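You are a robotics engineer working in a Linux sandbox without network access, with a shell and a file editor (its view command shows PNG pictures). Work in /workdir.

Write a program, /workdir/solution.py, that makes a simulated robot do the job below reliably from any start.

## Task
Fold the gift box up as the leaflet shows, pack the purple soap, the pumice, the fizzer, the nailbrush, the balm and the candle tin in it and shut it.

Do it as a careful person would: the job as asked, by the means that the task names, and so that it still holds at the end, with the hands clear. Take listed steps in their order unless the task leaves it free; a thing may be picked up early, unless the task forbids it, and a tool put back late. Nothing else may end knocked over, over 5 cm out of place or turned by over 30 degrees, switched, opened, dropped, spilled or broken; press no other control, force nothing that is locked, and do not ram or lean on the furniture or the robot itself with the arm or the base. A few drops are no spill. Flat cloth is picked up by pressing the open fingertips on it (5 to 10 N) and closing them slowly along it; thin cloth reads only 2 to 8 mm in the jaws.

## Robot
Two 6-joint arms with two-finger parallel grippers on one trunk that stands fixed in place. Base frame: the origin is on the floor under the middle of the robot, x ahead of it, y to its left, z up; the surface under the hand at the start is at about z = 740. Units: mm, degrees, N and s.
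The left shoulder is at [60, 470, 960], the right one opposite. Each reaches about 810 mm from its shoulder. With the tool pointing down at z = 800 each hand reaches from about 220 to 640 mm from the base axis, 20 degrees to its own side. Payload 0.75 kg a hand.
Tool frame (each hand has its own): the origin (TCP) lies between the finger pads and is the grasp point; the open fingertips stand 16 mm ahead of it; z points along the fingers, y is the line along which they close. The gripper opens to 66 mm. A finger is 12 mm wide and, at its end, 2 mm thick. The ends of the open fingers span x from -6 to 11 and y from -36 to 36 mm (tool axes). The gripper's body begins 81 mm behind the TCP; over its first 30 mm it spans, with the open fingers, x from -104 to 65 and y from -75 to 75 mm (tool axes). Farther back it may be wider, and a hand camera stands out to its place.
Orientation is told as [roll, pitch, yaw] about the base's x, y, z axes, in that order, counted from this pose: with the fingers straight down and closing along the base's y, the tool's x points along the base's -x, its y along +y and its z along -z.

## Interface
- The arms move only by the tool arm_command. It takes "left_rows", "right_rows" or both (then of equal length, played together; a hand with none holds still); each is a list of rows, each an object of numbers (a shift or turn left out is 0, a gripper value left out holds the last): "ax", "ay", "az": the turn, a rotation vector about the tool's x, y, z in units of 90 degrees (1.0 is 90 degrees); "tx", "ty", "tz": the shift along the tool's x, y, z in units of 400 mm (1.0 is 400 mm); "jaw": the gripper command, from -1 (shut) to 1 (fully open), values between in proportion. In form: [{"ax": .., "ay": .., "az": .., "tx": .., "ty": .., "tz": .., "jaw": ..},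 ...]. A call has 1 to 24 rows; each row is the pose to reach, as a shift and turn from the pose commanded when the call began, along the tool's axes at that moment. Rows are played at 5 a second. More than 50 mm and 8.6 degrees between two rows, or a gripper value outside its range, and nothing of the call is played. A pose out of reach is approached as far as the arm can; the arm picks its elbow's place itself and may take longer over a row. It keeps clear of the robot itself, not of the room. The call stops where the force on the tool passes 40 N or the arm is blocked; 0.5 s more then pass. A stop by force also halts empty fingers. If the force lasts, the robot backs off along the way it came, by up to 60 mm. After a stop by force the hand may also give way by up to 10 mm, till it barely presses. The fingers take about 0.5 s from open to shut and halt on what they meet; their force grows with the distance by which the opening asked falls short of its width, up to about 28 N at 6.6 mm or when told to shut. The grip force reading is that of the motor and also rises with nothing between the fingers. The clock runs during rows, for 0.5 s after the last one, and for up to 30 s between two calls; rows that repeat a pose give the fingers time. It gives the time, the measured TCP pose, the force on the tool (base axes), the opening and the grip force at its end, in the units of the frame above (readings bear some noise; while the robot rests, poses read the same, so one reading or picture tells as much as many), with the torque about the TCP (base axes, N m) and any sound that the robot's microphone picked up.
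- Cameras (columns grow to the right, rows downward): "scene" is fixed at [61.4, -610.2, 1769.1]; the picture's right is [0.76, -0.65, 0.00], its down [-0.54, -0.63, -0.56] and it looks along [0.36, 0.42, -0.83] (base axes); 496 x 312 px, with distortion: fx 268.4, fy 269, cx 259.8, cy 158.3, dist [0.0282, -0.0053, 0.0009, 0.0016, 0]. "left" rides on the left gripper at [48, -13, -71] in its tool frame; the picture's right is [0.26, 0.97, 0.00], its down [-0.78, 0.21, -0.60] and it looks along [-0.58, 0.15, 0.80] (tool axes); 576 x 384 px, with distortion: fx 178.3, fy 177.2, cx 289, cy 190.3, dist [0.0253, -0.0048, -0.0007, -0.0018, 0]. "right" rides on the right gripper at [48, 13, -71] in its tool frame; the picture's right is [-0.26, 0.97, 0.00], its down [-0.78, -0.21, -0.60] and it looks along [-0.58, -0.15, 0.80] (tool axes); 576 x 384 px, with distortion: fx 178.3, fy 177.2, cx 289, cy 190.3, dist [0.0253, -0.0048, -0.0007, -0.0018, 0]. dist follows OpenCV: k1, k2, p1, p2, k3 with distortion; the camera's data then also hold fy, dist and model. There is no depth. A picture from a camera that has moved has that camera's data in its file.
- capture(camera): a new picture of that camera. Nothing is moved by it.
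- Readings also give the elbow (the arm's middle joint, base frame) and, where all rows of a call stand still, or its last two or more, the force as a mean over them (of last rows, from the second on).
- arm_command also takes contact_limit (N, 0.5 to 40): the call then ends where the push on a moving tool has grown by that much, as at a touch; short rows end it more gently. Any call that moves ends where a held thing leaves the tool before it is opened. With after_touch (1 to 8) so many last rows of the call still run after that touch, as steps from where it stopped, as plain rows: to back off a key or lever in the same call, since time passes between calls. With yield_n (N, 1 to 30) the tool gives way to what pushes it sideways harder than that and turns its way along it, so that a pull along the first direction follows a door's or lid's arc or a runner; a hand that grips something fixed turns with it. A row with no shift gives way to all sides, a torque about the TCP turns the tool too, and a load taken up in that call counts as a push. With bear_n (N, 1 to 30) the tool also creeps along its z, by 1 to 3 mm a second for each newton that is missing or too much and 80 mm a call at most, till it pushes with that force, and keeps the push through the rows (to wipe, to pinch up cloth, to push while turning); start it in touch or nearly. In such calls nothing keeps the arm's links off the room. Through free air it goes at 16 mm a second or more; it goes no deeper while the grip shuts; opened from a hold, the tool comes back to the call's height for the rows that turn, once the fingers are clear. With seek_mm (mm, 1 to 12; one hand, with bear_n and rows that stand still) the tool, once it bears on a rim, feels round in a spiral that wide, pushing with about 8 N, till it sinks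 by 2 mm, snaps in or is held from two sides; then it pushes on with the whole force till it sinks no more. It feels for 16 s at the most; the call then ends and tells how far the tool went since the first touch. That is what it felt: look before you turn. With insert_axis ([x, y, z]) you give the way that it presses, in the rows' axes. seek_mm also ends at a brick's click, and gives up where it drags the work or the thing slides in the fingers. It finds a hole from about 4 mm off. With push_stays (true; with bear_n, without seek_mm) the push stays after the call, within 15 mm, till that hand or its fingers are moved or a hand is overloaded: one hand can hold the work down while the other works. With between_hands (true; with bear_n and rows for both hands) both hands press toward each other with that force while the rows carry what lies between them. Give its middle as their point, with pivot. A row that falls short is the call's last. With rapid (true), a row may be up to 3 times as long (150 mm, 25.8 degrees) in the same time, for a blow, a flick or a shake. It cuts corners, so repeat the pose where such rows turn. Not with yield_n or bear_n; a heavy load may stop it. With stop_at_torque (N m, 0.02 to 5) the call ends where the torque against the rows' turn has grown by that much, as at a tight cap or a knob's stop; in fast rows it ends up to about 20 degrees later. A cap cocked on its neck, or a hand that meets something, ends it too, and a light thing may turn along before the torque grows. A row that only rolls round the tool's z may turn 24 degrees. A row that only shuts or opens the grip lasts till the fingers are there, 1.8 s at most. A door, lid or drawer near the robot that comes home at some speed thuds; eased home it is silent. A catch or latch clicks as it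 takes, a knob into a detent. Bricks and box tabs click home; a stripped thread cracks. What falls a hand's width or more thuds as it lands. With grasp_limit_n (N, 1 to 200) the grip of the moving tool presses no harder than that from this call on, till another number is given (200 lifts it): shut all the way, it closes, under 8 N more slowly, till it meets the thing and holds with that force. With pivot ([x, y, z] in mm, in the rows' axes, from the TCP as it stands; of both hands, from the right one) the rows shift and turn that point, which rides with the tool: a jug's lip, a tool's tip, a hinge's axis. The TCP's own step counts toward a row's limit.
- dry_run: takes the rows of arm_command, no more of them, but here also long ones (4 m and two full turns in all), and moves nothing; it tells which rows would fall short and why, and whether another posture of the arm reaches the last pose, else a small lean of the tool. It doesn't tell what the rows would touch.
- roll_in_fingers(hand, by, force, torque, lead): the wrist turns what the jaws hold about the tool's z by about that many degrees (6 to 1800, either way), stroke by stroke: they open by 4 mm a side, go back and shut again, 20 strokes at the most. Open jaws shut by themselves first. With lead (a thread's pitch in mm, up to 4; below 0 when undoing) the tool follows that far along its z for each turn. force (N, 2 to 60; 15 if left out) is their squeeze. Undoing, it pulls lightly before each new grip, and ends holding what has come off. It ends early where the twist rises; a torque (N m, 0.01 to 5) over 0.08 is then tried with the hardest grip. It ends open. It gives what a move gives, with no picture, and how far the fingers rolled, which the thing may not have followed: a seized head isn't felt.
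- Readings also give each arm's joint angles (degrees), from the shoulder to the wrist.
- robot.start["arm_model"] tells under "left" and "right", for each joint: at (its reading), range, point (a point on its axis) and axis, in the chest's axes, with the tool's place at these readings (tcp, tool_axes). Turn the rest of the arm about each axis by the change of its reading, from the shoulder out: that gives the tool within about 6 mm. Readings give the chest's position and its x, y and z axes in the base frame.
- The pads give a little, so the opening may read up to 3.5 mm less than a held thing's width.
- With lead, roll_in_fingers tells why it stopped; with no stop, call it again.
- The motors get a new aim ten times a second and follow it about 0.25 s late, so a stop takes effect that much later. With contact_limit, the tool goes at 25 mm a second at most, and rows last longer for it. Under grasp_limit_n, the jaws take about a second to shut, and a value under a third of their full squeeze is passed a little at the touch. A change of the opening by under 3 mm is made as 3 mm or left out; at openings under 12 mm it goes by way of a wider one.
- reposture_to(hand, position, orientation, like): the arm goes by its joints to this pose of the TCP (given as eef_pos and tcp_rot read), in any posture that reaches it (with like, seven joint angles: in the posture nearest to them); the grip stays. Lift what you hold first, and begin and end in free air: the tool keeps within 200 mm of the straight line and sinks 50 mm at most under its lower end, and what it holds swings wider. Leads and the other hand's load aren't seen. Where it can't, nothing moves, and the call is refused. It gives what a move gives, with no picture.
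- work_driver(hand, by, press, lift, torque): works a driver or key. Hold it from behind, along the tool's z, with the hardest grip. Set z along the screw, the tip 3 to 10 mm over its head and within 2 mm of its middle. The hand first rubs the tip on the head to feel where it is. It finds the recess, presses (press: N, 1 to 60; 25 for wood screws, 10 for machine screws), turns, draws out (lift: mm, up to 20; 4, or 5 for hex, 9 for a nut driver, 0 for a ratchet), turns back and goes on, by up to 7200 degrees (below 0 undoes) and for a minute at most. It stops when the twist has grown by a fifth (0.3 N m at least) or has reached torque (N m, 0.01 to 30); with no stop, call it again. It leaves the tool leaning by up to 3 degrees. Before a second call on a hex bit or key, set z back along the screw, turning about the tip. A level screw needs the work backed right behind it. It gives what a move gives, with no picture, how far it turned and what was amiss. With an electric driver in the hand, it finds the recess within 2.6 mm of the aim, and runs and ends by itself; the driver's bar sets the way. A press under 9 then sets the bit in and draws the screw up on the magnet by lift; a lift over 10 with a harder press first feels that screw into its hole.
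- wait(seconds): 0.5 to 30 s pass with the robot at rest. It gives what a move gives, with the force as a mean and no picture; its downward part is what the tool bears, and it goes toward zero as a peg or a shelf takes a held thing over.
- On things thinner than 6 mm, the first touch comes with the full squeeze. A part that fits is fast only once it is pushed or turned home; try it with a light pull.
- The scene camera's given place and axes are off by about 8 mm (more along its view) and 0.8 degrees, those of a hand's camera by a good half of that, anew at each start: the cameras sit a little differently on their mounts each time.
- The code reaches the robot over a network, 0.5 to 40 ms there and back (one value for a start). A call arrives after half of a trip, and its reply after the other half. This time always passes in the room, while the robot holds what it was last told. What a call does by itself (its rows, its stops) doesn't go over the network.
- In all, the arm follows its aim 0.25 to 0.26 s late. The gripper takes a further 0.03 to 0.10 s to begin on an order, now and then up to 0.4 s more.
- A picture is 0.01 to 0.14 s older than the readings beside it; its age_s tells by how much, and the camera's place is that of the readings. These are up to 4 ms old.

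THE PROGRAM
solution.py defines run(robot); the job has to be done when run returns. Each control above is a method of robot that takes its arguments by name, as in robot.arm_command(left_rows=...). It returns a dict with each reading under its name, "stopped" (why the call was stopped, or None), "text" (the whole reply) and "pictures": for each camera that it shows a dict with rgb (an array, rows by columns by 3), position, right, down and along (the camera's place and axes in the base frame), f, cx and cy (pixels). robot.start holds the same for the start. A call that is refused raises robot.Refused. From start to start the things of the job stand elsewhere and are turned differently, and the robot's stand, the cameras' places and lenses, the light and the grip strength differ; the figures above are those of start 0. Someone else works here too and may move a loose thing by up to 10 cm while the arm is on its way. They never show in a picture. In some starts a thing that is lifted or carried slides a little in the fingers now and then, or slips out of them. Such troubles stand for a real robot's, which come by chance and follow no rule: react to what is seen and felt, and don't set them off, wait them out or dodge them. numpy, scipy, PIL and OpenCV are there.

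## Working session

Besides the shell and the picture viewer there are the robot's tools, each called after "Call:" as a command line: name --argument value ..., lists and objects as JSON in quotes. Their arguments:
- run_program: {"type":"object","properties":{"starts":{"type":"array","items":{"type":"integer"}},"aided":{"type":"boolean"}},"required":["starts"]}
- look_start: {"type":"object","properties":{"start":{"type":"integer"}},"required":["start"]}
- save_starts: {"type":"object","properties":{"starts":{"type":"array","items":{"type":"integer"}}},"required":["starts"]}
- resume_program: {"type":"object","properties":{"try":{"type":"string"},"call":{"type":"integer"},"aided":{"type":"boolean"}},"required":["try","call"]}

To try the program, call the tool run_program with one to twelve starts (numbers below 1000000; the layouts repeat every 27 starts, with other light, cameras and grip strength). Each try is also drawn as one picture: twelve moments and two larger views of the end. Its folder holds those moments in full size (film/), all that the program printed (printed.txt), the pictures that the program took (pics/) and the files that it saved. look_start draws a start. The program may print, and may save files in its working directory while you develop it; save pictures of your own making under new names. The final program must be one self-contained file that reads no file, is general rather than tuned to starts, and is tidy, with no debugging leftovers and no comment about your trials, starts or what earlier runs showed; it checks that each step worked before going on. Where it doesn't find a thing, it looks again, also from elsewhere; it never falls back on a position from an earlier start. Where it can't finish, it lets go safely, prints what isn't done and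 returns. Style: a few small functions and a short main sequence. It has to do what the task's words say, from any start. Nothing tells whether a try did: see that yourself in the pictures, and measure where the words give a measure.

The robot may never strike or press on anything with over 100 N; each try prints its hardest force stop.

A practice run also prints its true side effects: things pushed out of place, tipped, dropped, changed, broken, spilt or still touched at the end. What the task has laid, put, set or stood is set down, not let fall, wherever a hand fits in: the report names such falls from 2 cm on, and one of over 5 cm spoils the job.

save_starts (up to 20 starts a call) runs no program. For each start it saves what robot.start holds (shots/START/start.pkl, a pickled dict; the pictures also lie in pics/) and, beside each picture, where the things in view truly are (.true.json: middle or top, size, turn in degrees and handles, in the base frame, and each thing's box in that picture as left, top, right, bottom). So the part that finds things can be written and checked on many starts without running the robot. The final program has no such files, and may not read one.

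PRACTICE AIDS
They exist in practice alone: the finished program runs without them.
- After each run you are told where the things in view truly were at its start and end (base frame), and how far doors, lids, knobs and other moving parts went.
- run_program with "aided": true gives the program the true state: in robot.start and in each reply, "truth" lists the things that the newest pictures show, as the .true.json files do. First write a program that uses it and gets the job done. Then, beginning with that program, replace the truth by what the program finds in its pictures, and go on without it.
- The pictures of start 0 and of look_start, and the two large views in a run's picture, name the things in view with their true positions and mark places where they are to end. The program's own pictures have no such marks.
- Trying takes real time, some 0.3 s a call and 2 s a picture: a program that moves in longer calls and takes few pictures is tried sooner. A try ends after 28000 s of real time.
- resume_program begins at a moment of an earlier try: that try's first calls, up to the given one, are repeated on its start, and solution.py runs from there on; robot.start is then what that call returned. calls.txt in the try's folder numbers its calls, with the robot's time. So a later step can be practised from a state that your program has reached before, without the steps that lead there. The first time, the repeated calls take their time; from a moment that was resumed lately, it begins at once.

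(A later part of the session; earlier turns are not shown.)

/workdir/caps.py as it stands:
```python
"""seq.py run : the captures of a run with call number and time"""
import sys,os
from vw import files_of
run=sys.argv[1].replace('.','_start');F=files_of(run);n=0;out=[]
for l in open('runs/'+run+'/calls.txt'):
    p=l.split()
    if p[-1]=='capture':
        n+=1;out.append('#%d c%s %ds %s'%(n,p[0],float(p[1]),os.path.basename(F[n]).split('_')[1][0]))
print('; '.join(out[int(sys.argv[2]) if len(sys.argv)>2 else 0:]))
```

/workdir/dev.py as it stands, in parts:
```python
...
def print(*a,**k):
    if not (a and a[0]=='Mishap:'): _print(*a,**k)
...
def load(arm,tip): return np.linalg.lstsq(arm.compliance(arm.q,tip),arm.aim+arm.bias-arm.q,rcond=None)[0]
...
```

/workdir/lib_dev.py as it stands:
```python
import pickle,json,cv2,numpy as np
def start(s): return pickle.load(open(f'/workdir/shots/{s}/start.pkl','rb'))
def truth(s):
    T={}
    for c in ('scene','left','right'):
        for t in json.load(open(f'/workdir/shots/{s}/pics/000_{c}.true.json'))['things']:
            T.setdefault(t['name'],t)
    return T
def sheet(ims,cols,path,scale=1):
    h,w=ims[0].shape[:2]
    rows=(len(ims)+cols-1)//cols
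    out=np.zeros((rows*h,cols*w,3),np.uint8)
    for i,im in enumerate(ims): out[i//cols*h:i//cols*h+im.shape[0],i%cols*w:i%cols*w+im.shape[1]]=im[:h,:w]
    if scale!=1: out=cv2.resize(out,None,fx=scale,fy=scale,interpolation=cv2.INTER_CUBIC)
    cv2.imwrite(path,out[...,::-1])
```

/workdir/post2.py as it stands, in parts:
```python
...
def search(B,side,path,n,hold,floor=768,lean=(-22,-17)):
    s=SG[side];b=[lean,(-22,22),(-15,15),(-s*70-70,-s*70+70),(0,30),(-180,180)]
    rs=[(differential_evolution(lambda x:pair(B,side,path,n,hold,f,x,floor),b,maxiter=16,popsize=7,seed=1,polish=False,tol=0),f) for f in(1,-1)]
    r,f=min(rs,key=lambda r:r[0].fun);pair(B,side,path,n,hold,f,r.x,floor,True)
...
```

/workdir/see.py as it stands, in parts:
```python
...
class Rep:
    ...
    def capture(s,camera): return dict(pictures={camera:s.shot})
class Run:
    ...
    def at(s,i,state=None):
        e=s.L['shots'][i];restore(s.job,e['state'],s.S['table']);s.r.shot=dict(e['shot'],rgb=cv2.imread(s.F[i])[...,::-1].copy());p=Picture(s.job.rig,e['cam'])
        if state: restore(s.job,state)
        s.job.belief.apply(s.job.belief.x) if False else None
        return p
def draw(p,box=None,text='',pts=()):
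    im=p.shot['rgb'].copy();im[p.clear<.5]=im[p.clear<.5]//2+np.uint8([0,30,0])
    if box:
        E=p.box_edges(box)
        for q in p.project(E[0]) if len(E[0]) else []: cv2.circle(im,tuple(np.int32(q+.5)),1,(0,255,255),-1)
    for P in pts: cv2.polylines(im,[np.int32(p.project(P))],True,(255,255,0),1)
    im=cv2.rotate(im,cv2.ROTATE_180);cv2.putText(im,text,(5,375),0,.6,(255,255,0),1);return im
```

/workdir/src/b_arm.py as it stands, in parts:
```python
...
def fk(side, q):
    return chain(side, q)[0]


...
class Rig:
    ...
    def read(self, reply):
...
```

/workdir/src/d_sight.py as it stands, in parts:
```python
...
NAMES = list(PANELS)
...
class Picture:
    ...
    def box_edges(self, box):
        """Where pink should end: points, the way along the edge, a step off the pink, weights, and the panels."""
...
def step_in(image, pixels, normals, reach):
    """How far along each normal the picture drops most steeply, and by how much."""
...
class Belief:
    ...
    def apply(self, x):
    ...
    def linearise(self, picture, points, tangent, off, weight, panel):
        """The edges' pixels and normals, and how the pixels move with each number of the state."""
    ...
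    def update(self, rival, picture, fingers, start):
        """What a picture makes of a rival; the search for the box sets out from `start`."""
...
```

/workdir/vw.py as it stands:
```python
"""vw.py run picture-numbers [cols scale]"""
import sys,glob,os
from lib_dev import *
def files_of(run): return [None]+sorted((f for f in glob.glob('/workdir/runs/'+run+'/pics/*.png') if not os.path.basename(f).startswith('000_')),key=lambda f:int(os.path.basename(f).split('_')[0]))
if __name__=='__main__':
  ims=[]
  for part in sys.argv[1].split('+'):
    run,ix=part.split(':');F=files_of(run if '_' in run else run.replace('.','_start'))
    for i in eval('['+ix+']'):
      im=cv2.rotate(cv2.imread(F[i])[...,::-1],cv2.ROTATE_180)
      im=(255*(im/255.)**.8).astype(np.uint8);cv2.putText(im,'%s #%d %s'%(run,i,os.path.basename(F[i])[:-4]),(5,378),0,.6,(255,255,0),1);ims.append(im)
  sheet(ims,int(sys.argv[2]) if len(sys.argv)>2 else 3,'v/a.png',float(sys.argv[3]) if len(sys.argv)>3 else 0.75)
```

```bash
cd /workdir && cat build.py; grep -n "note(\|peek(\|mark(\|self.last" src/*.py | cut -c1-200
```

```text
import glob,re,sys
text=''.join(open(f).read() for f in sorted(glob.glob('/workdir/src/*.py')))
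text=''.join(l for l in text.splitlines(True) if not re.match(r'\s*(note\(|peek\(|mark\(|self\.last =)',l))
text=re.sub(r'\n+(# -{20,} )',r'\n\n\n\1',text)
compile(text,'solution.py','exec')
open(sys.argv[1] if sys.argv[1:] else '/workdir/solution.py','w').write(text)
print(len(text.splitlines()),'lines; longest',max(map(len,text.splitlines())))
src/b_arm.py:271:                note("slip", side)
src/b_arm.py:294:        note("set", side, left, "short %.1f w %.1f" % (arm.lag(), arm.width))
src/b_arm.py:327:                    note("free", side, sys.exc_info()[1])
src/b_arm.py:403:    note("score", [(round(b[0]), b[1]) for b in best])
src/b_arm.py:426:    note("%s gap %.0f room %.0f %.0f" % (best[2], best[1], best[3][0][0], best[3][1][0]))
src/d_sight.py:265:            self.last = getattr(self, "last", []) + [(round(results[-1].tally), round(found), round(missed))]
src/d_sight.py:274:            self.last = []
src/e_look.py:105:                note("spot", name, score, place)
src/f_fold.py:70:        note("lever", name, side, way, "level %.1f lean %d w %.1f drift %.1f trim %.1f" % (level, lean, arm.width, drift, trim))
src/f_fold.py:129:    note("stand", name, side, way, "level %.1f w %.1f" % (level, rig.arms[side].width))
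src/f_fold.py:144:    note("leant", name, "w %.1f" % rig.arms[side].width)
src/f_fold.py:168:    note("ironed", name, side, way, tf(inv(box.crease(name)) @ rig.arms[side].now(), tip))
src/f_fold.py:205:    peek(job, side, "pressed")
src/f_fold.py:207:    peek(job, side, "slid")
src/f_fold.py:256:    note("ear", name, side, flip, start, "w %.1f" % rig.arms[side].width)
src/f_fold.py:294:    peek(job, side, "lifted")
src/f_fold.py:297:    peek(job, side, "let go")
src/f_fold.py:306:    peek(job, side, "scooped")
src/f_fold.py:314:        peek(job, side, "tuck %.0f" % totals[-1])
src/f_fold.py:318:    peek(job, side, "squeezed")
src/f_fold.py:336:        peek(job, presser, "on rim")
src/f_fold.py:340:        peek(job, presser, "eased")
src/f_fold.py:366:    note("roll", side, way, press)
src/f_fold.py:445:    peek(job, helper, "140")
src/f_fold.py:448:    peek(job, helper, "161")
src/f_fold.py:450:    peek(job, helper, "flap in")
src/f_fold.py:452:    peek(job, helper, "173")
src/f_fold.py:453:    note("lid short by %.1f" % arm.lag())
src/f_fold.py:460:        peek(job, helper, "pressed")
src/f_fold.py:461:        note("lid short by %.1f" % arm.lag())
src/g_pack.py:78:    note("take", name, side, way, "level %.1f w %.1f" % (level, arm.width))
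src/g_pack.py:130:    peek(job, side, "on top %.1f" % level)
src/h_main.py:19:        note("no room" if isinstance(trouble, NoRoom) else "TROUBLE", trouble)
src/h_main.py:41:        mark(job, what)
src/h_main.py:58:        mark(job, what + " " + name)
```

```bash
cd /workdir && python3 vw.py 089.421:118,119,121+088.421:115,116,117 3 0.75; cat see.py
```

```text
"""offline perception harness"""
exec(open('/workdir/dev.py').read())
from lib_dev import sheet,start
from vw import files_of
class Rep:
    def __init__(s): s.start=start(0)
    def capture(s,camera): return dict(pictures={camera:s.shot})
class Run:
    def __init__(s,run):
        s.run=run.replace('.','_start');s.L=pickle.load(open('/workdir/runs/%s/log.pkl'%s.run,'rb'));s.S=pickle.load(open('/workdir/runs/%s/states.pkl'%s.run,'rb'));s.F=files_of(s.run);s.r=Rep();s.job=Job(s.r)
    def at(s,i,state=None):
        e=s.L['shots'][i];restore(s.job,e['state'],s.S['table']);s.r.shot=dict(e['shot'],rgb=cv2.imread(s.F[i])[...,::-1].copy());p=Picture(s.job.rig,e['cam'])
        if state: restore(s.job,state)
        s.job.belief.apply(s.job.belief.x) if False else None
        return p
def draw(p,box=None,text='',pts=()):
    im=p.shot['rgb'].copy();im[p.clear<.5]=im[p.clear<.5]//2+np.uint8([0,30,0])
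    if box:
        E=p.box_edges(box)
        for q in p.project(E[0]) if len(E[0]) else []: cv2.circle(im,tuple(np.int32(q+.5)),1,(0,255,255),-1)
    for P in pts: cv2.polylines(im,[np.int32(p.project(P))],True,(255,255,0),1)
    im=cv2.rotate(im,cv2.ROTATE_180);cv2.putText(im,text,(5,375),0,.6,(255,255,0),1);return im
```

View /workdir/v/a.png

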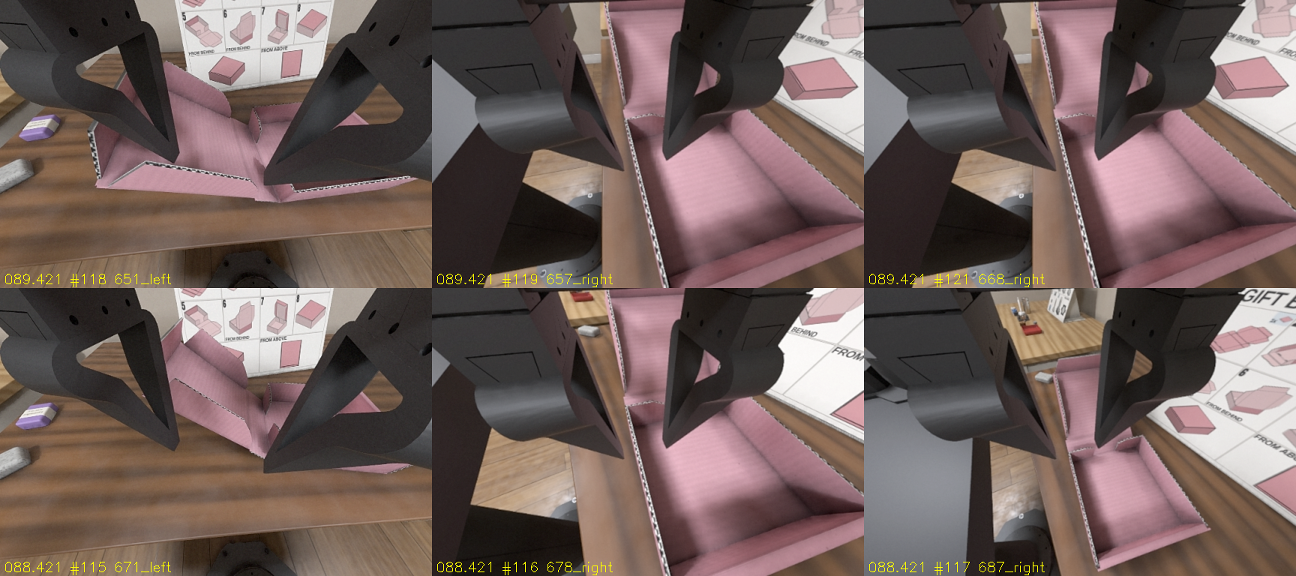

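```bash
cd /workdir && cat > /tmp/a.py <<'EOF'
exec(open('/workdir/see.py').read())
ims=[]
for run,idx in (('089.421',(119,121)),('089.415',(127,)),('089.423',(121,))):
    R=Run(run)
    for i in idx:
        f=[f for f in R.L['fits'] if f['index']==i][0]
        p=R.at(i,f['state']);B=R.job.belief
        B.apply(B.x)
        ims.append(draw(p,R.job.box,'%s %d before'%(run,i)))
        # unconditional best
        keep=B.rivals
        r=B.update(B.rivals[0],p,False,B.x)
        E=p.box_edges(R.job.box);px,n,_=B.linearise(p,*E)
        sh=[(d>0.07)&(abs(s)<2.5) for s,d in (step_in(im,px,n,3) for im in (p.pink,p.linear_pink))];ok=np.any(sh,0)
        im=p.shot['rgb'].copy()
        for q,o in zip(px,ok): cv2.circle(im,tuple(np.int32(q+.5)),1,(0,255,0) if o else (255,0,0),-1)
        ims.append(cv2.rotate(im,cv2.ROTATE_180))
        print(run,i,{NAMES[k]:(round(E[3][(E[4]==k)&ok].sum()),round(E[3][(E[4]==k)&~ok].sum())) for k in set(E[4])})
sheet(ims[1::2],2,'v/a.png',1.1)
EOF
python3 /tmp/a.py
```

```text
089.421 119 {'floor': (6, 6), 'front': (0, 6), 'rim': (6, 0), 'back': (2, 6), 'lid': (7, 1), 'flap': (0, 0), 'side+': (19, 0), 'side-': (30, 0), 'wing-': (17, 0), 'back ear-': (12, 0)}
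089.421 121 {'floor': (1, 11), 'front': (5, 0), 'rim': (0, 5), 'back': (3, 5), 'lid': (7, 1), 'flap': (0, 0), 'side+': (19, 0), 'side-': (30, 0), 'wing-': (18, 0), 'back ear-': (13, 0)}
089.415 127 {'floor': (12, 0), 'rim': (0, 0), 'back': (6, 2), 'lid': (7, 1), 'side+': (13, 0), 'side-': (0, 29), 'wing-': (8, 9), 'back ear-': (19, 0)}
089.423 121 {'floor': (6, 6), 'front': (0, 4), 'rim': (4, 0), 'back': (2, 6), 'lid': (6, 2), 'flap': (0, 0), 'side+': (17, 0), 'side-': (27, 2), 'wing-': (6, 12), 'back ear-': (14, 0)}
```

View /workdir/v/a.png

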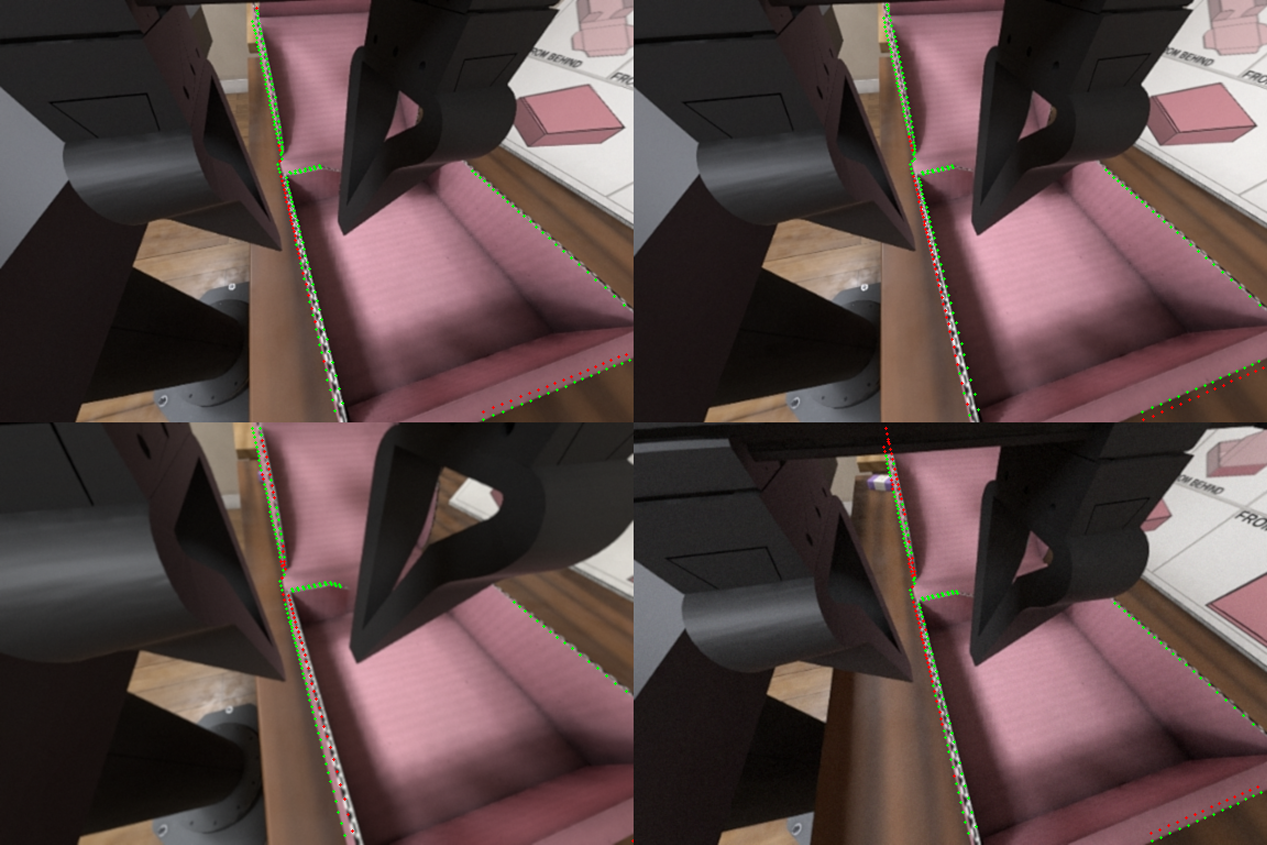

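```bash
cd /workdir && grep -h "BAFFLED" runs/08[2-9]*/log.txt | grep "fit check" | cut -c1-120; echo; grep -h "force on the tool" runs/0[78]*/log.txt | cut -c1-80; echo; cat > /tmp/a.py <<'EOF'
exec(open('/workdir/see.py').read())
R=Run('089.415')
for n,name,A,r in R.L['trace']:
    if 135<=n<=143 or 154<=n<=158:
        a=A['right'].reshape(4,6);q=np.delete(r['right_joint angles'],2)
        print(n,name,'%.1f'%r['clock'],np.array(r['right_eef_pos']),'aim',fk('right',a[0])[:3,3],'F',np.array(r['right_ft_force']),'w',r['right_width'],'q',q,'bias',a[1])
EOF
python3 /tmp/a.py
```

```text
 645 1135 fit check #127 r BAD BAFFLED (48, 55) err(-3,-0,-1) s-=89~2.7/90
 661 1156 fit check #131 r BAD BAFFLED (46, 60) err(-3,1,-0) inner=98~5.5/92 s-=90~2.8/90
 601 1053 fit check #119 r BAD BAFFLED (57, 61) err(-8,-4,-0) s-=90~2.2/89
 645 1154 fit check #121 r BAD BAFFLED (46, 71) err(-6,-2,-1) s-=90~2.4/89

 350  579 TROUBLE stopped in row 1 (right hand): the force on the tool passed it
 126  178 TROUBLE stopped in row 2 (left hand): the force on the tool passed its
 573  931 TROUBLE stopped in row 4 (left hand): the force on the tool passed its
 605  977 TROUBLE stopped in row 4 (left hand): the force on the tool passed its
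 636 1022 TROUBLE stopped in row 3 (left hand): the force on the tool passed its
 234  389 TROUBLE stopped in row 6 (right hand): the force on the tool passed it
 429  718 TROUBLE stopped in row 3 (left hand): the force on the tool passed its
 173  244 TROUBLE stopped in row 5 (left hand): the force on the tool passed its
 249  412 TROUBLE stopped in row 4 (left hand): the force on the tool passed its
 604 1042 TROUBLE stopped in row 3 (left hand): the force on the tool passed its
 132  180 TROUBLE stopped in row 4 (right hand): the force on the tool passed it
 141  202 TROUBLE stopped in row 4 (right hand): the force on the tool passed it

135 reposture_to 195.6 [ 360.2 -145.9  866.7] aim [ 355.6 -144.7  868.5] F [-4.3 -2.9  1.4] w 65.9 q [ 37.5  18.4 108.2  32.1  44.6  99.9] bias [0. 0. 0. 0. 0. 0.]
136 reposture_to 196.3 [ 358.1 -143.4  866.9] aim [ 355.6 -144.7  868.5] F [ 2.1  1.3 -0.2] w 65.9 q [ 38.   18.4 108.2  32.1  44.4 100.4] bias [0. 0. 0. 0. 0. 0.]
137 arm_command 197.6 [ 353.9 -146.3  809.8] aim [ 356.4 -145.4  808.2] F [ 2.  -0.1  3. ] w 65.9 q [ 38.   24.8 111.7  38.9  36.1  91.5] bias [0. 0. 0. 0. 0. 0.]
139 arm_command 200.2 [ 355.9 -144.7  760.9] aim [ 355.8 -143.5  756.3] F [-2.8 -6.6 24.5] w 65.9 q [ 39.   31.2 113.4  48.1  26.7  81.5] bias [ 0.   1.1  0.6 -0.3  0.1  0.2]
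140 arm_command 201.2 [ 355.7 -145.3  760.8] aim [ 355.8 -143.4  760.6] F [ 4.1  2.7 14.6] w 65.5 q [ 39.   31.2 113.4  47.8  26.7  82.7] bias [ 0.   2.1  1.1 -0.6  0.1  0.4]
141 arm_command 202.5 [ 352.1 -144.3  760.8] aim [ 356.2 -142.9  762.1] F [-0.6 -0.4  1.1] w 65.9 q [ 39.1  31.3 113.2  47.2  27.8  82.1] bias [ 0.   2.1  1.1 -0.7  0.1  0.4]
142 arm_command 204.1 [ 351.4 -145.2  761. ] aim [ 352.  -144.3  763.8] F [ 3.8  3.3 -4.5] w 65.9 q [ 39.1  31.2 113.3  47.   28.   82.5] bias [0. 0. 0. 0. 0. 0.]
143 arm_command 205.6 [ 351.6 -168.3  814.8] aim [ 352.7 -168.   818.8] F [ 4.3  3.1 -3.7] w 65.9 q [ 36.2  21.5 116.3  39.4  34.3  88.8] bias [0. 0. 0. 0. 0. 0.]
155 arm_command 221.2 [ 355.3 -140.2  760.8] aim [ 354.3 -141.1  756.2] F [-0.2 -5.4 25.2] w 65.9 q [ 39.4  31.5 112.9  48.6  26.7  81.5] bias [ 0.   1.1  0.6 -0.3  0.1  0.2]
156 arm_command 222.1 [ 354.7 -140.9  760.8] aim [ 354.2 -141.   760.5] F [ 6.8  6.7 13.1] w 65.1 q [ 39.4  31.4 113.2  48.8  26.6  82.1] bias [ 0.   2.1  1.1 -0.6  0.1  0.4]
157 arm_command 223.8 [ 352.4 -141.   761.1] aim [ 354.7 -140.6  762. ] F [-4.4 -1.7 20.8] w 57.7 q [ 39.1  31.9 111.8  46.2  29.6  83.8] bias [ 0.   2.1  1.1 -0.7  0.1  0.4]
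158 arm_command 226.2 [ 356.7 -139.5  767.8] aim [ 358.3 -138.5  769.4] F [-10.1  -2.   22.2] w 56.9 q [ 35.9  36.2 101.8  40.   47.   92.8] bias [-1.3  1.9  0.6 -1.1 -0.4  0.4]
```

```bash
cd /workdir && sed -n 445,466p runs/088_start423/calls.txt | tr '\n' ';'; python3 caps.py 088.423 127; python3 vw.py 088.423:83,84,85,86,120,121 3 0.75; grep -n "heard\|peek on rim\|peek eased\|peek squeezed" runs/089_start*/log.txt | cut -c1-230
```

```text
445 815.1 s arm_command;446 816.5 s arm_command;447 818.2 s arm_command;448 820.1 s arm_command;449 823.2 s arm_command;450 825.6 s arm_command;451 827.1 s arm_command;452 827.1 s capture;453 828.5 s arm_command;454 828.6 s capture;455 831.0 s arm_command;456 832.3 s arm_command;457 833.6 s arm_command;458 835.0 s arm_command;459 836.3 s arm_command;460 837.9 s arm_command;461 840.7 s arm_command;462 842.3 s arm_command;463 842.3 s capture;464 842.4 s capture;465 843.3 s reposture_to;466 844.0 s reposture_to;#128 c700 1267s l; #129 c709 1276s l; #130 c715 1291s l; #131 c726 1312s l; #132 c735 1321s l; #133 c741 1335s r; #134 c750 1349s r; #135 c759 1359s r; #136 c767 1368s r; #137 c777 1386s r; #138 c786 1396s r; #139 c793 1409s r; #140 c803 1428s r; #141 c812 1437s r; #142 c819 1455s r; #143 c834 1485s l; #144 c835 1485s r
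runs/089_start415/log.txt:170: 445  770 peek squeezed #93 (398,-44,0) fe-=90 front=91 rim=56 be-=89 inner=122 fe+=90 s+=88 be+=89 | right p[ 26. -87.  26.] e[ 0.3 -0.2  6. ] L[  6.   11.6 -12.4] w8.6
runs/089_start415/log.txt:173: 455  787 peek on rim #96 (398,-43,0) fe-=90 s-=90 front=90 rim=78 be-=89 inner=102 s+=89 | left p[-71. -83.  54.] e[-0.9  1.3 -2. ] L[  0.8  -1.7 -22.3] w0.0
runs/089_start415/log.txt:174: 456  788 ! heard: click, click
runs/089_start415/log.txt:175: 460  792 peek eased #97 (399,-44,0) fe-=90 s-=90 front=90 rim=89 be-=89 inner=92 s+=89 | left p[-72. -81.  53.] e[-1.3  1.7 -3. ] L[  1.   -2.1 -22.1] w0.0
runs/089_start421/log.txt:159: 412  709 peek squeezed #86 (401,-37,0) be+=89 be-=81 inner=126 rim=44 fe-=90 front=91 fe+=90 | right p[ 22. -91.  29.] e[0.  3.1 7.7] L[  4.4   9.6 -11.9] w11.7
runs/089_start421/log.txt:162: 422  726 peek on rim #89 (401,-36,1) be+=89 be-=81 s+=88 inner=118 rim=62 fe-=90 front=90 fe+=90 s-=90 | left p[-81. -90.  57.] e[-3.4  0.3  0.9] L[  2.9  -5.3 -25.7] w0.0
runs/089_start421/log.txt:163: 423  727 ! heard: click, click
runs/089_start421/log.txt:164: 427  731 peek eased #90 (401,-37,1) be+=89 be-=81 s+=89 inner=94 rim=86 fe-=90 front=90 fe+=90 s-=89 | left p[-81. -88.  54.] e[-3.6  1.2 -1.5] L[  2.4  -4.3 -24.7] w0.0
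runs/089_start423/log.txt:175: 455  803 peek squeezed #90 (401,-42,1) be-=86 fe+=90 front=91 rim=43 inner=126 be+=89 fe-=90 | right p[ 21. -86.  34.] e[-1.8  5.1  7.9] L[  4.1   8.3 -11.4] w11.5
runs/089_start423/log.txt:178: 464  816 peek on rim #93 (401,-42,1) be-=86 fe+=90 front=90 rim=60 inner=119 s+=88 s-=88 fe-=90 | left p[-72. -85.  57.] e[-1.9 -0.   0.7] L[  1.5  -3.  -23.8] w0.0
runs/089_start423/log.txt:179: 465  817 ! heard: click, click
runs/089_start423/log.txt:180: 469  821 peek eased #94 (403,-45,-1) be-=86 fe+=90 front=90 rim=90 inner=90 s+=89 s-=89 fe-=90 | left p[-71. -84.  54.] e[-2.2  1.  -2. ] L[  1.6  -2.8 -22.5] w0.0
```

View /workdir/v/a.png

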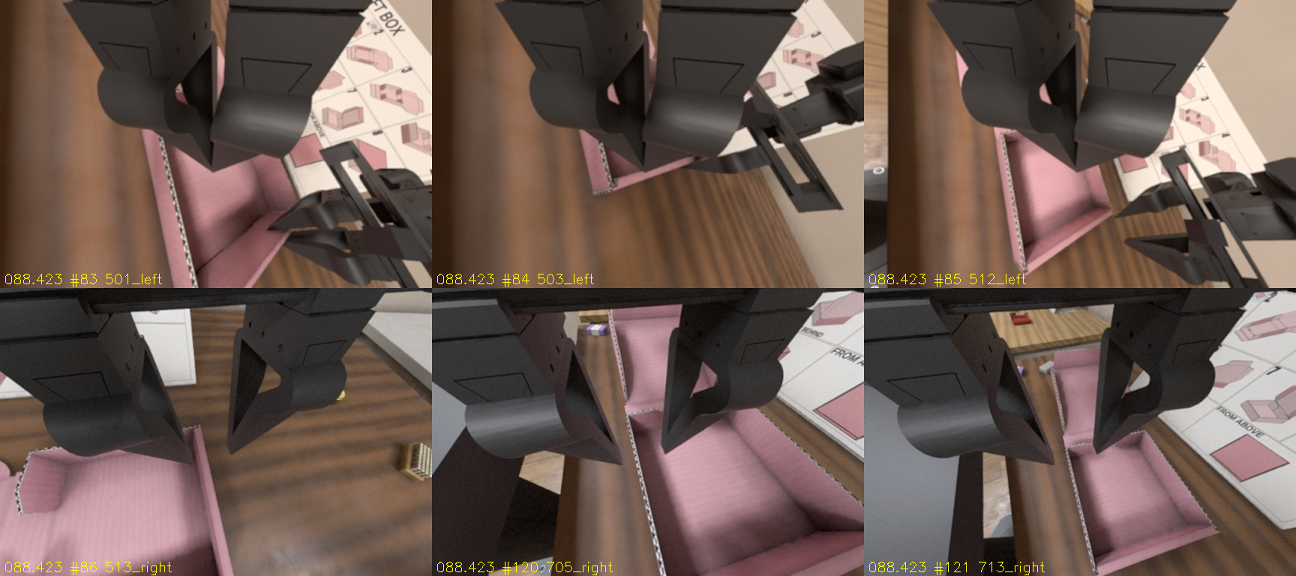

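```bash
cd /workdir && cat > solution.py <<'EOF'
def run(robot):
    def show(r):
        print({t['name'].replace('gift box ',''):t.get('now') for t in r.get('truth',[]) if 'now' in t})
    print(robot.start['text'][-300:]); show(robot.start)
    for c in ('left','right','scene'):
        show(robot.capture(camera=c))
EOF
```

```text
(no output)
```

Call:
resume_program --try "088_start423" --call 464 --aided true

```text
start 423: the program ran to its end; ended at 842 s after 3 calls; force stops 0; side effects: none; picture: runs/090_start423/film.png
truly, at the start (base frame, mm): gift box middle [355.0, -141.0, 741.0], turned -26.0 degrees; purple soap middle [362.0, 283.0, 750.0], turned 112.0 degrees; gift box inside top [356.0, -139.0, 743.0], turned -26.0 degrees; pumice middle [413.0, 460.0, 750.0], turned -154.0 degrees; fizzer middle [421.0, -385.0, 749.0], turned -157.0 degrees; nailbrush middle [686.0, -296.0, 751.0], turned -33.0 degrees; balm middle [444.0, 265.0, 749.0], turned 26.0 degrees; candle tin middle [540.0, -451.0, 749.0], turned -148.0 degrees; gift box left lid wing middle [367.0, 113.0, 741.0], turned to 0.0 degrees (shut 90.0, open 0.0); gift box left back ear middle [307.0, 14.0, 741.0], turned to 0.0 degrees (shut 90.0, open 0.0); gift box lid middle [457.0, 65.0, 741.0], turned to 0.0 degrees (shut 90.0, open 0.0); gift box back wall middle [407.0, -35.0, 741.0], turned to -0.0 degrees (shut 90.0, open 0.0); gift box right front ear middle [404.0, -296.0, 741.0], turned to -0.0 degrees (shut 90.0, open 0.0); gift box lid flap middle [504.0, 161.0, 741.0], turned to 0.0 degrees (shut 90.0, open 0.0); gift box front wall middle [303.0, -246.0, 741.0], turned to -0.0 degrees (shut 90.0, open 0.0); gift box wall top middle [291.0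, -272.0, 741.0], turned to -0.0 degrees (shut 90.0, open 0.0)
truly, at the end (base frame, mm): gift box middle [403.0, -43.0, 742.0], turned -1.0 degrees; purple soap middle [281.0, 513.0, 750.0], turned 155.0 degrees; gift box inside top [403.0, -41.0, 743.0], turned -1.0 degrees; pumice middle [405.0, 498.0, 750.0], turned -149.0 degrees; nailbrush middle [367.0, -515.0, 751.0], turned -57.0 degrees; balm middle [543.0, 496.0, 749.0], turned 57.0 degrees; candle tin middle [540.0, -451.0, 749.0], turned -148.0 degrees; gift box wall top middle [402.0, -131.0, 792.0], turned to 91.5 degrees (shut 90.0, open 0.0); gift box inner wall middle [402.0, -127.0, 767.0], turned to 87.7 degrees (shut 90.0, open 0.0); gift box front wall middle [402.0, -134.0, 767.0], turned to 89.4 degrees (shut 90.0, open 0.0); gift box right side middle [489.0, -43.0, 767.0], turned to 89.6 degrees (shut 90.0, open 0.0); gift box left side middle [316.0, -42.0, 767.0], turned to 89.6 degrees (shut 90.0, open 0.0); gift box left back ear middle [345.0, 52.0, 767.0], turned to 77.9 degrees (shut 90.0, open 0.0); gift box right back ear middle [462.0, 46.0, 767.0], turned to 88.7 degrees (shut 90.0, open 0.0); gift box back wall middle [404.0, 75.0, 742.0], turned to -0.0 degrees (shut 90.0, open 0.0); gift box left lid wing middle [303.0, 191.0, 742.0], turned to 0.5 degrees (shut 90.0, open 0.0)
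truly, parts that move: gift box left lid wing turns from 90 (shut) to 0 (open) degrees: 0 at the start, 0 to 0.6 on the way, 0.5 at the end; gift box left back ear turns from 90 (shut) to 0 (open) degrees: 0 at the start, -44 to 151.8 on the way, 77.9 at the end; gift box lid turns from 90 (shut) to 0 (open) degrees: 0 at the start, -0.2 to 0.1 on the way, -0 at the end; gift box back wall turns from 90 (shut) to 0 (open) degrees: -0 at the start, -0.6 to 2.1 on the way, -0 at the end; gift box right front ear turns from 90 (shut) to 0 (open) degrees: -0 at the start, -31.2 to 153.2 on the way, 89.6 at the end; gift box lid flap turns from 90 (shut) to 0 (open) degrees: 0 at the start, 0 to 0 on the way, 0 at the end; gift box front wall turns from 90 (shut) to 0 (open) degrees: -0 at the start, -0.2 to 90.6 on the way, 89.4 at the end; gift box wall top turns from 90 (shut) to 0 (open) degrees: -0 at the start, -0 to 92.9 on the way, 91.5 at the end
taken
{'wall top': 91.5, 'right front ear': 89.6, 'inner wall': 87.7, 'front wall': 89.4, 'right side': 89.6, 'left side': 89.6, 'left back ear': 77.9, 'right back ear': 88.7}
{'wall top': 91.5, 'right front ear': 89.6, 'inner wall': 87.7, 'front wall': 89.4, 'right side': 89.6, 'left side': 89.6, 'left back ear': 77.9, 'right back ear': 88.7}
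{'wall top': 91.5, 'right front ear': 89.6, 'inner wall': 87.7, 'front wall': 89.4, 'right side': 89.6, 'left side': 89.6, 'left back ear': 77.9, 'right back ear': 88.7}
{'wall top': 91.5, 'inner wall': 87.7, 'front wall': 89.4, 'right side': 89.6, 'left side': 89.6, 'left back ear': 77.9, 'right back ear': 88.7, 'back wall': -0.0, 'left lid wing': 0.5}
```

```bash
cd /workdir; python3 build.py; sed -n 818,837p runs/088_start423/calls.txt | tr '\n' ';'; python3 vw.py 088.423:141,142,143,144 2 1.15
```

```text
1886 lines; longest 147
818 1455.7 s arm_command;819 1455.7 s capture;820 1458.8 s arm_command;821 1464.1 s arm_command;822 1465.6 s arm_command;823 1467.4 s arm_command;824 1468.9 s arm_command;825 1471.2 s arm_command;826 1473.6 s arm_command;827 1475.3 s arm_command;828 1476.5 s arm_command;829 1477.4 s arm_command;830 1479.9 s wait;831 1482.5 s arm_command;832 1483.6 s arm_command;833 1485.0 s arm_command;834 1485.0 s capture;835 1485.0 s capture;836 1489.0 s arm_command;
```

View /workdir/v/a.png

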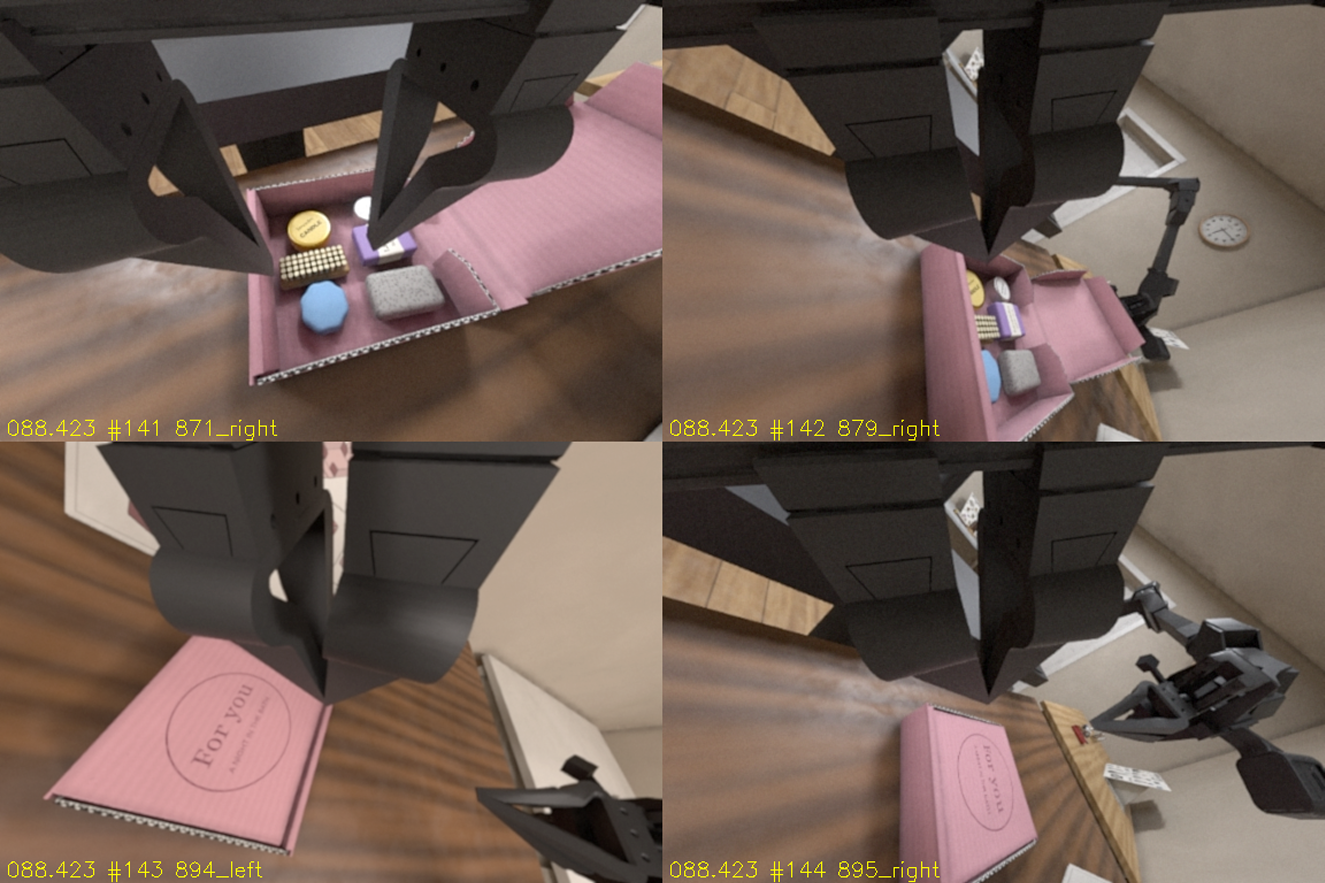

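```bash
cd /workdir && cat > solution.py <<'EOF'
def run(robot):
    def show(r):
        print({t['name'].replace('gift box ',''):t.get('now') for t in r.get('truth',[]) if 'now' in t})
    print(robot.start['text'][-100:]); show(robot.start)
EOF
```

```text
(no output)
```

Call:
resume_program --try "088_start423" --call 819 --aided true

```text
start 423: the program ran to its end; ended at 1456 s after 0 calls; force stops 0; side effects: none; picture: runs/091_start423/film.png
truly, at the start (base frame, mm): gift box middle [355.0, -141.0, 741.0], turned -26.0 degrees; purple soap middle [362.0, 283.0, 750.0], turned 112.0 degrees; gift box inside top [356.0, -139.0, 743.0], turned -26.0 degrees; pumice middle [413.0, 460.0, 750.0], turned -154.0 degrees; fizzer middle [421.0, -385.0, 749.0], turned -157.0 degrees; nailbrush middle [686.0, -296.0, 751.0], turned -33.0 degrees; balm middle [444.0, 265.0, 749.0], turned 26.0 degrees; candle tin middle [540.0, -451.0, 749.0], turned -148.0 degrees; gift box left lid wing middle [367.0, 113.0, 741.0], turned to 0.0 degrees (shut 90.0, open 0.0); gift box left back ear middle [307.0, 14.0, 741.0], turned to 0.0 degrees (shut 90.0, open 0.0); gift box lid middle [457.0, 65.0, 741.0], turned to 0.0 degrees (shut 90.0, open 0.0); gift box back wall middle [407.0, -35.0, 741.0], turned to -0.0 degrees (shut 90.0, open 0.0); gift box right front ear middle [404.0, -296.0, 741.0], turned to -0.0 degrees (shut 90.0, open 0.0); gift box lid flap middle [504.0, 161.0, 741.0], turned to 0.0 degrees (shut 90.0, open 0.0); gift box front wall middle [303.0, -246.0, 741.0], turned to -0.0 degrees (shut 90.0, open 0.0); gift box wall top middle [291.0, -272.0, 741.0], turned to -0.0 degrees (shut 90.0, open 0.0)
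truly, at the end (base frame, mm): gift box middle [410.0, 0.0, 741.0], turned -10.0 degrees; purple soap middle [409.0, 45.0, 753.0], turned 80.0 degrees; gift box inside top [410.0, 2.0, 743.0], turned -10.0 degrees; pumice middle [466.0, 31.0, 753.0], turned -103.0 degrees; fizzer middle [450.0, -43.0, 752.0], turned -78.0 degrees; nailbrush middle [406.0, -37.0, 754.0], turned -100.0 degrees; balm middle [366.0, 53.0, 752.0], turned -44.0 degrees; candle tin middle [362.0, -26.0, 752.0], turned 111.0 degrees; gift box lid flap middle [458.0, 284.0, 865.0], turned to 67.0 degrees (shut 90.0, open 0.0); gift box wall top middle [395.0, -87.0, 793.0], turned to 79.4 degrees (shut 90.0, open 0.0); gift box front wall middle [395.0, -91.0, 767.0], turned to 89.6 degrees (shut 90.0, open 0.0); gift box inner wall middle [396.0, -84.0, 769.0], turned to 99.6 degrees (shut 90.0, open 0.0); gift box lid middle [446.0, 211.0, 804.0], turned to 3.1 degrees (shut 90.0, open 0.0); gift box right lid wing middle [526.0, 191.0, 823.0], turned to 89.2 degrees (shut 90.0, open 0.0); gift box left lid wing middle [365.0, 219.0, 823.0], turned to 92.3 degrees (shut 90.0, open 0.0); gift box left side middle [324.0, 14.0, 767.0], turned to 89.1 degrees (shut 90.0, open 0.0)
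truly, parts that move: gift box left lid wing turns from 90 (shut) to 0 (open) degrees: 0 at the start, 0 to 159.7 on the way, 92.3 at the end; gift box left back ear turns from 90 (shut) to 0 (open) degrees: 0 at the start, 0 to 88 on the way, 82.2 at the end; gift box lid turns from 90 (shut) to 0 (open) degrees: 0 at the start, -0.2 to 16.5 on the way, 3.1 at the end; gift box back wall turns from 90 (shut) to 0 (open) degrees: -0 at the start, -0.1 to 33 on the way, 24.9 at the end; gift box right front ear turns from 90 (shut) to 0 (open) degrees: -0 at the start, -0 to -0 on the way, -0 at the end; gift box lid flap turns from 90 (shut) to 0 (open) degrees: 0 at the start, 0 to 141 on the way, 67 at the end; gift box front wall turns from 90 (shut) to 0 (open) degrees: -0 at the start, -0 to 89.6 on the way, 89.6 at the end; gift box wall top turns from 90 (shut) to 0 (open) degrees: -0 at the start, -0 to 91.5 on the way, 79.4 at the end
taken
{'lid flap': 67.0, 'wall top': 79.4, 'front wall': 89.6, 'inner wall': 99.6, 'lid': 3.1, 'right lid wing': 89.2, 'left lid wing': 92.3, 'left side': 89.1}
```

```bash
cd /workdir && python3 build.py; python3 - <<'EOF'
import glob,re
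n=0
for f in sorted(glob.glob('runs/0[6-8]*/log.txt')):
    L=open(f).read().split('\n');step='';ev=[]
    for l in L:
        m=re.search(r'== (.*?) \|',l)
        if m: step=m[1]
        if 'heard' in l: ev.append((l.split()[0],step,l.split('heard:')[1].strip()))
    if any('click' in e[2] for e in ev): n+=1
    odd=[e for e in ev if 'roll' not in e[1] and 'click' in e[2]]
    tot=sum(e[2].count('click') for e in ev)
    if odd or tot not in (0,2): print(f,ev)
print(n)
EOF
grep -h "heard" runs/0[6-8]*/log.txt | sed 's/.*heard://' | sort | uniq -c
```

```text
1886 lines; longest 147
43
     43  click, click
      1  thud
```

```bash
cd /workdir && python3 - <<'EOF'
import glob,re,pickle
for d in sorted(glob.glob('runs/0[6-8]*_start*')):
    try: L=pickle.load(open(d+'/log.pkl','rb'))
    except Exception: continue
    t=open(d+'/log.txt').read();m=re.search(r'(\d+) +\d+ ! heard: click',t)
    if not m: continue
    c=int(m[1]);s=[(e['call'],e['ang']['rim']) for e in L['shots'].values() if e['call']>c+8 and 'rim' in e['fresh']]
    if not s: continue
    out=[s[0]]
    for x in s:
        if abs(x[1]-out[-1][1])>0.9: out.append(x)
    print(d[5:],' '.join('%d:%.0f'%x for x in out),end=' | ')
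EOF
```

```text
Traceback (most recent call last):
  File "<stdin>", line 5, in <module>
FileNotFoundError: [Errno 2] No such file or directory: 'runs/060_start0/log.txt'
```

```bash
cd /workdir && python3 - <<'EOF'
import glob,re,pickle
for d in sorted(glob.glob('runs/0[6-8]*_start*')):
    try: L=pickle.load(open(d+'/log.pkl','rb'));t=open(d+'/log.txt').read()
    except Exception: continue
    m=re.search(r'(\d+) +\d+ ! heard: click',t)
    if not m: continue
    c=int(m[1]);s=[(e['call'],e['ang']['rim']) for e in L['shots'].values() if e['call']>c+8 and 'rim' in e['fresh']]
    if not s: continue
    out=[s[0]]
    for x in s:
        if abs(x[1]-out[-1][1])>0.9: out.append(x)
    print(d[5:].replace('_start','.'),' '.join('%d:%.0f'%x for x in out),end=' | ')
EOF
```

```text
070.12 430:88 | 070.19 419:86 | 073.55 408:90 | 073.56 479:86 | 073.63 398:87 530:83 | 073.67 425:88 | 073.72 409:88 | 073.75 430:85 | 073.80 382:87 | 074.103 545:86 | 074.130 446:87 | 074.57 461:89 | 074.58 434:87 | 074.60 522:86 558:85 | 074.61 393:89 | 074.62 419:90 | 074.64 430:89 | 074.65 398:88 | 074.68 540:87 | 074.78 444:87 588:80 | 080.293 441:86 | 080.301 554:89 | 080.304 384:90 | 080.307 428:89 | 080.310 449:89 | 080.311 431:88 | 080.313 454:85 | 080.314 481:87 631:86 | 080.317 400:90 | 080.321 465:87 | 082.314 495:85 | 082.322 436:87 | 082.325 534:84 | 082.326 411:86 | 082.327 463:88 | 082.330 422:89 | 082.332 431:88 | 082.335 399:89 541:86 | 082.338 563:84 | 082.339 389:87 | 089.415 465:88 | 089.421 432:86 | 089.423 474:89 | 
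```

```bash
cd /workdir && python3 - <<'EOF'
import pickle
for d,c in (('073_start63',530),('074_start78',588),('082_start335',541)):
    L=pickle.load(open('runs/'+d+'/log.pkl','rb'))
    print(d,[(e['call'],e['ang']['rim']) for e in L['shots'].values() if c-90<e['call']<c+30 and 'rim' in e['fresh']])
    for l in open('runs/'+d+'/log.txt'):
        p=l.split()
        if p and p[0].isdigit() and c-45<int(p[0])<=c+1 and 'score' not in l: print('   ',l[:150].rstrip())
EOF
```

```text
073_start63 [(519, 86.6), (523, 86.6), (530, 83.1), (534, 83.1), (535, 83.1), (538, 83.1), (539, 83.1), (541, 83.1), (545, 83.1), (552, 83.1)]
     488  844 fit review #92 r ok (91, 15) err(-2,-5,-1) w+=78~0.8/78 be+=89~5.8/80 w-=29~2.3/33
     488  844 == fold up the wing+ | box (393,49,179) front=89 rim=88 inner=92 flap=78 s+=91 w+=78 be+=89 fe+=90 s-=91 w-=29 be-=89 fe-=90
     491  856 ironed wing+ right (0,0,1) [-39.    2.8  14.9]
     494  860 fit review #93 r ok (21, 3) err(-1,-4,-1) w+=91~1.1/91 be+=89~6.2/80 w-=29~3.0/33
     494  860 == fold up the wing- | box (397,54,-180) front=88 rim=88 inner=92 flap=78 s+=91 w+=91 be+=89 fe+=90 s-=91 w-=29 be-=89 fe-=90
     498  867 fit check #94 r ok (51, 5) err(-1,-3,-1) be+=89~6.2/80 w-=28~2.4/33
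     501  874 stand wing- right (0,0,-1,20) level 0.0 w 1.9
     507  889 fit review #95 r ok (58, 7) err(-3,-5,-1) be+=89~6.5/80 w-=78~1.1/78
     507  889 == fold up the wing- | box (394,52,-180) front=87 rim=88 inner=92 flap=78 s+=91 w+=90 be+=89 fe+=90 s-=88 w-=78 be-=88 fe-=90
     512  906 ironed wing- right (0,0,1) [-38.9  -2.2  14.7]
     515  911 fit review #96 r ok (22, 0) err(-4,-8,-0) be+=89~6.8/80 w-=91~1.1/92
     515  911 == raise the back wall | box (393,53,180) front=87 rim=88 inner=92 flap=78 s+=91 w+=90 be+=89 fe+=90 s-=88 w-=91 be-=88 fe-=90
     515  911 right gap 29 room 30 23
     519  923 fit check #97 l ok (49, 1) err(-2,-8,-1) back=0~2.0/-0?
     523  927 fit check #98 r ok (63, 18) err(-0,-9,-1) back=0~0.5/-0?
     530  943 fit raise_back #99 r BAD (40, 38) err(1,-11,-1) rim=88~5.8/83 back=0~8.0/-0?
     530  943 TROUBLE the lid did not stay up
074_start78 [(542, 86.5), (543, 86.5), (552, 86.5), (577, 86.4), (581, 86.4), (588, 79.6), (597, 79.5), (598, 79.5), (603, 79.5), (604, 79.5), (607, 79.5), (608, 79.5), (611, 79.5), (612, 79.5), (615, 79.5), (616, 79.5)]
     546  930 ironed wing+ right (0,0,1) [-40.4   2.1  16.1]
     549  934 fit review #110 r ok (23, 1) err(2,-0,-1) w+=91~1.2/91 be+=86~5.2/79
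     552  938 fit review #111 l ok (67, 0) err(1,-0,-1) w+=91~0.9/91 be+=86~5.2/79
     552  938 == fold up the wing- | box (388,49,179) front=90 rim=88 inner=91 flap=78 s+=91 w+=91 be+=86 fe+=90 s-=89 w-=26 be-=87 fe-=87
     555  942 fit check #112 r ok (53, 3) err(1,0,-0) be+=86~5.2/79 w-=24~2.4/27
     559  951 stand wing- right (0,0,-1,18) level 1.7 w 2.0
     565  965 fit review #113 r ok (57, 4) err(-0,-1,-0) be+=86~5.6/79 w-=79~1.1/79
     565  965 == fold up the wing- | box (390,46,179) front=90 rim=89 inner=91 flap=78 s+=91 w+=91 be+=86 fe+=89 s-=88 w-=79 be-=87 fe-=87
     570  982 ironed wing- right (0,0,1) [-39.1  -1.2  16. ]
     573  987 fit review #114 r ok (24, 0) err(2,-1,-0) be+=86~6.0/79 w-=87~1.3/88
     573  987 == raise the back wall | box (393,46,179) front=90 rim=89 inner=91 flap=78 s+=91 w+=91 be+=86 fe+=89 s-=88 w-=87 be-=87 fe-=87
     573  987 right gap 29 room 30 23
     577  999 fit check #115 l ok (34, 0) err(1,-0,-0) back=0~2.0/-0?
     581 1003 fit check #116 r ok (62, 3) err(-0,-2,-0) back=0~0.5/-0?
     588 1019 fit raise_back #117 r ok (54, 11) err(0,-1,0) rim=89~6.2/80 inner=91~6.4/100 back=16~0.9/-0?
082_start335 [(508, 88.6), (530, 88.5), (534, 88.5), (541, 86.2), (550, 86.1), (551, 86.1), (556, 86.1), (561, 86.1), (569, 86.1)]
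     498  874 fit review #98 l ok (59, 8) err(4,4,1) w+=77~1.4/79 be-=89~5.1/81 R76:-6 21:-52
     498  874 == fold up the wing+ | box (391,-45,-2) front=85 rim=88 inner=92 flap=79 s+=87 w+=77 be+=87 fe+=90 s-=90 w-=21 be-=89 fe-=89
     502  888 ironed wing+ left (0,0,1) [-39.4   1.9  15.1]
     505  893 fit review #99 l ok (20, 0) err(3,3,1) w+=90~6.7/93 be-=89~5.5/81 R91:-0 80:-1 112:-49
     508  897 fit review #100 l ok (109, 17) err(4,3,1) front=85~4.1/89 w+=93~1.6/93? be-=89~5.5/81 R93:-0 93:-2 94:-53
     508  897 == fold up the wing- | box (390,-47,-1) front=85 rim=88 inner=92 flap=79 s+=89 w+=93 be+=89 fe+=90 s-=89 w-=21 be-=89 fe-=89
     511  903 fit check #101 l ok (44, 2) err(4,2,1) w-=21~1.9/23 be-=89~5.5/81
     515  912 stand wing- left (0,0,1,15) level 1.3 w 1.9
     517  919 leant wing- w 1.9
     521  926 fit review #102 l ok (54, 1) err(3,3,1) w-=78~1.3/79 be-=89~5.8/81 R48:-52 21:-53
     521  926 == fold up the wing- | box (390,-47,-1) front=85 rim=88 inner=92 flap=78 s+=89 w+=92 be+=89 fe+=90 s-=89 w-=78 be-=89 fe-=89
     524  937 ironed wing- left (0,0,1) [-39.6  -2.7  16.5]
     527  942 fit review #103 l ok (30, 1) err(2,4,1) w-=92~1.5/91 be-=89~6.2/81 R92:-0 92:-1 112:-22
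     527  942 left gap inf room 30 20
     530  950 fit check #104 r ok (68, 2) err(2,5,1) back=-0~2.0/-0? be-=89~6.2/81
     534  954 fit check #105 l ok (65, 8) err(3,6,1) back=0~0.6/-0?
     541  970 fit raise_back #106 l ok (59, 20) err(2,6,-0) back=13~1.2/15 R13:-5 13:-10
```

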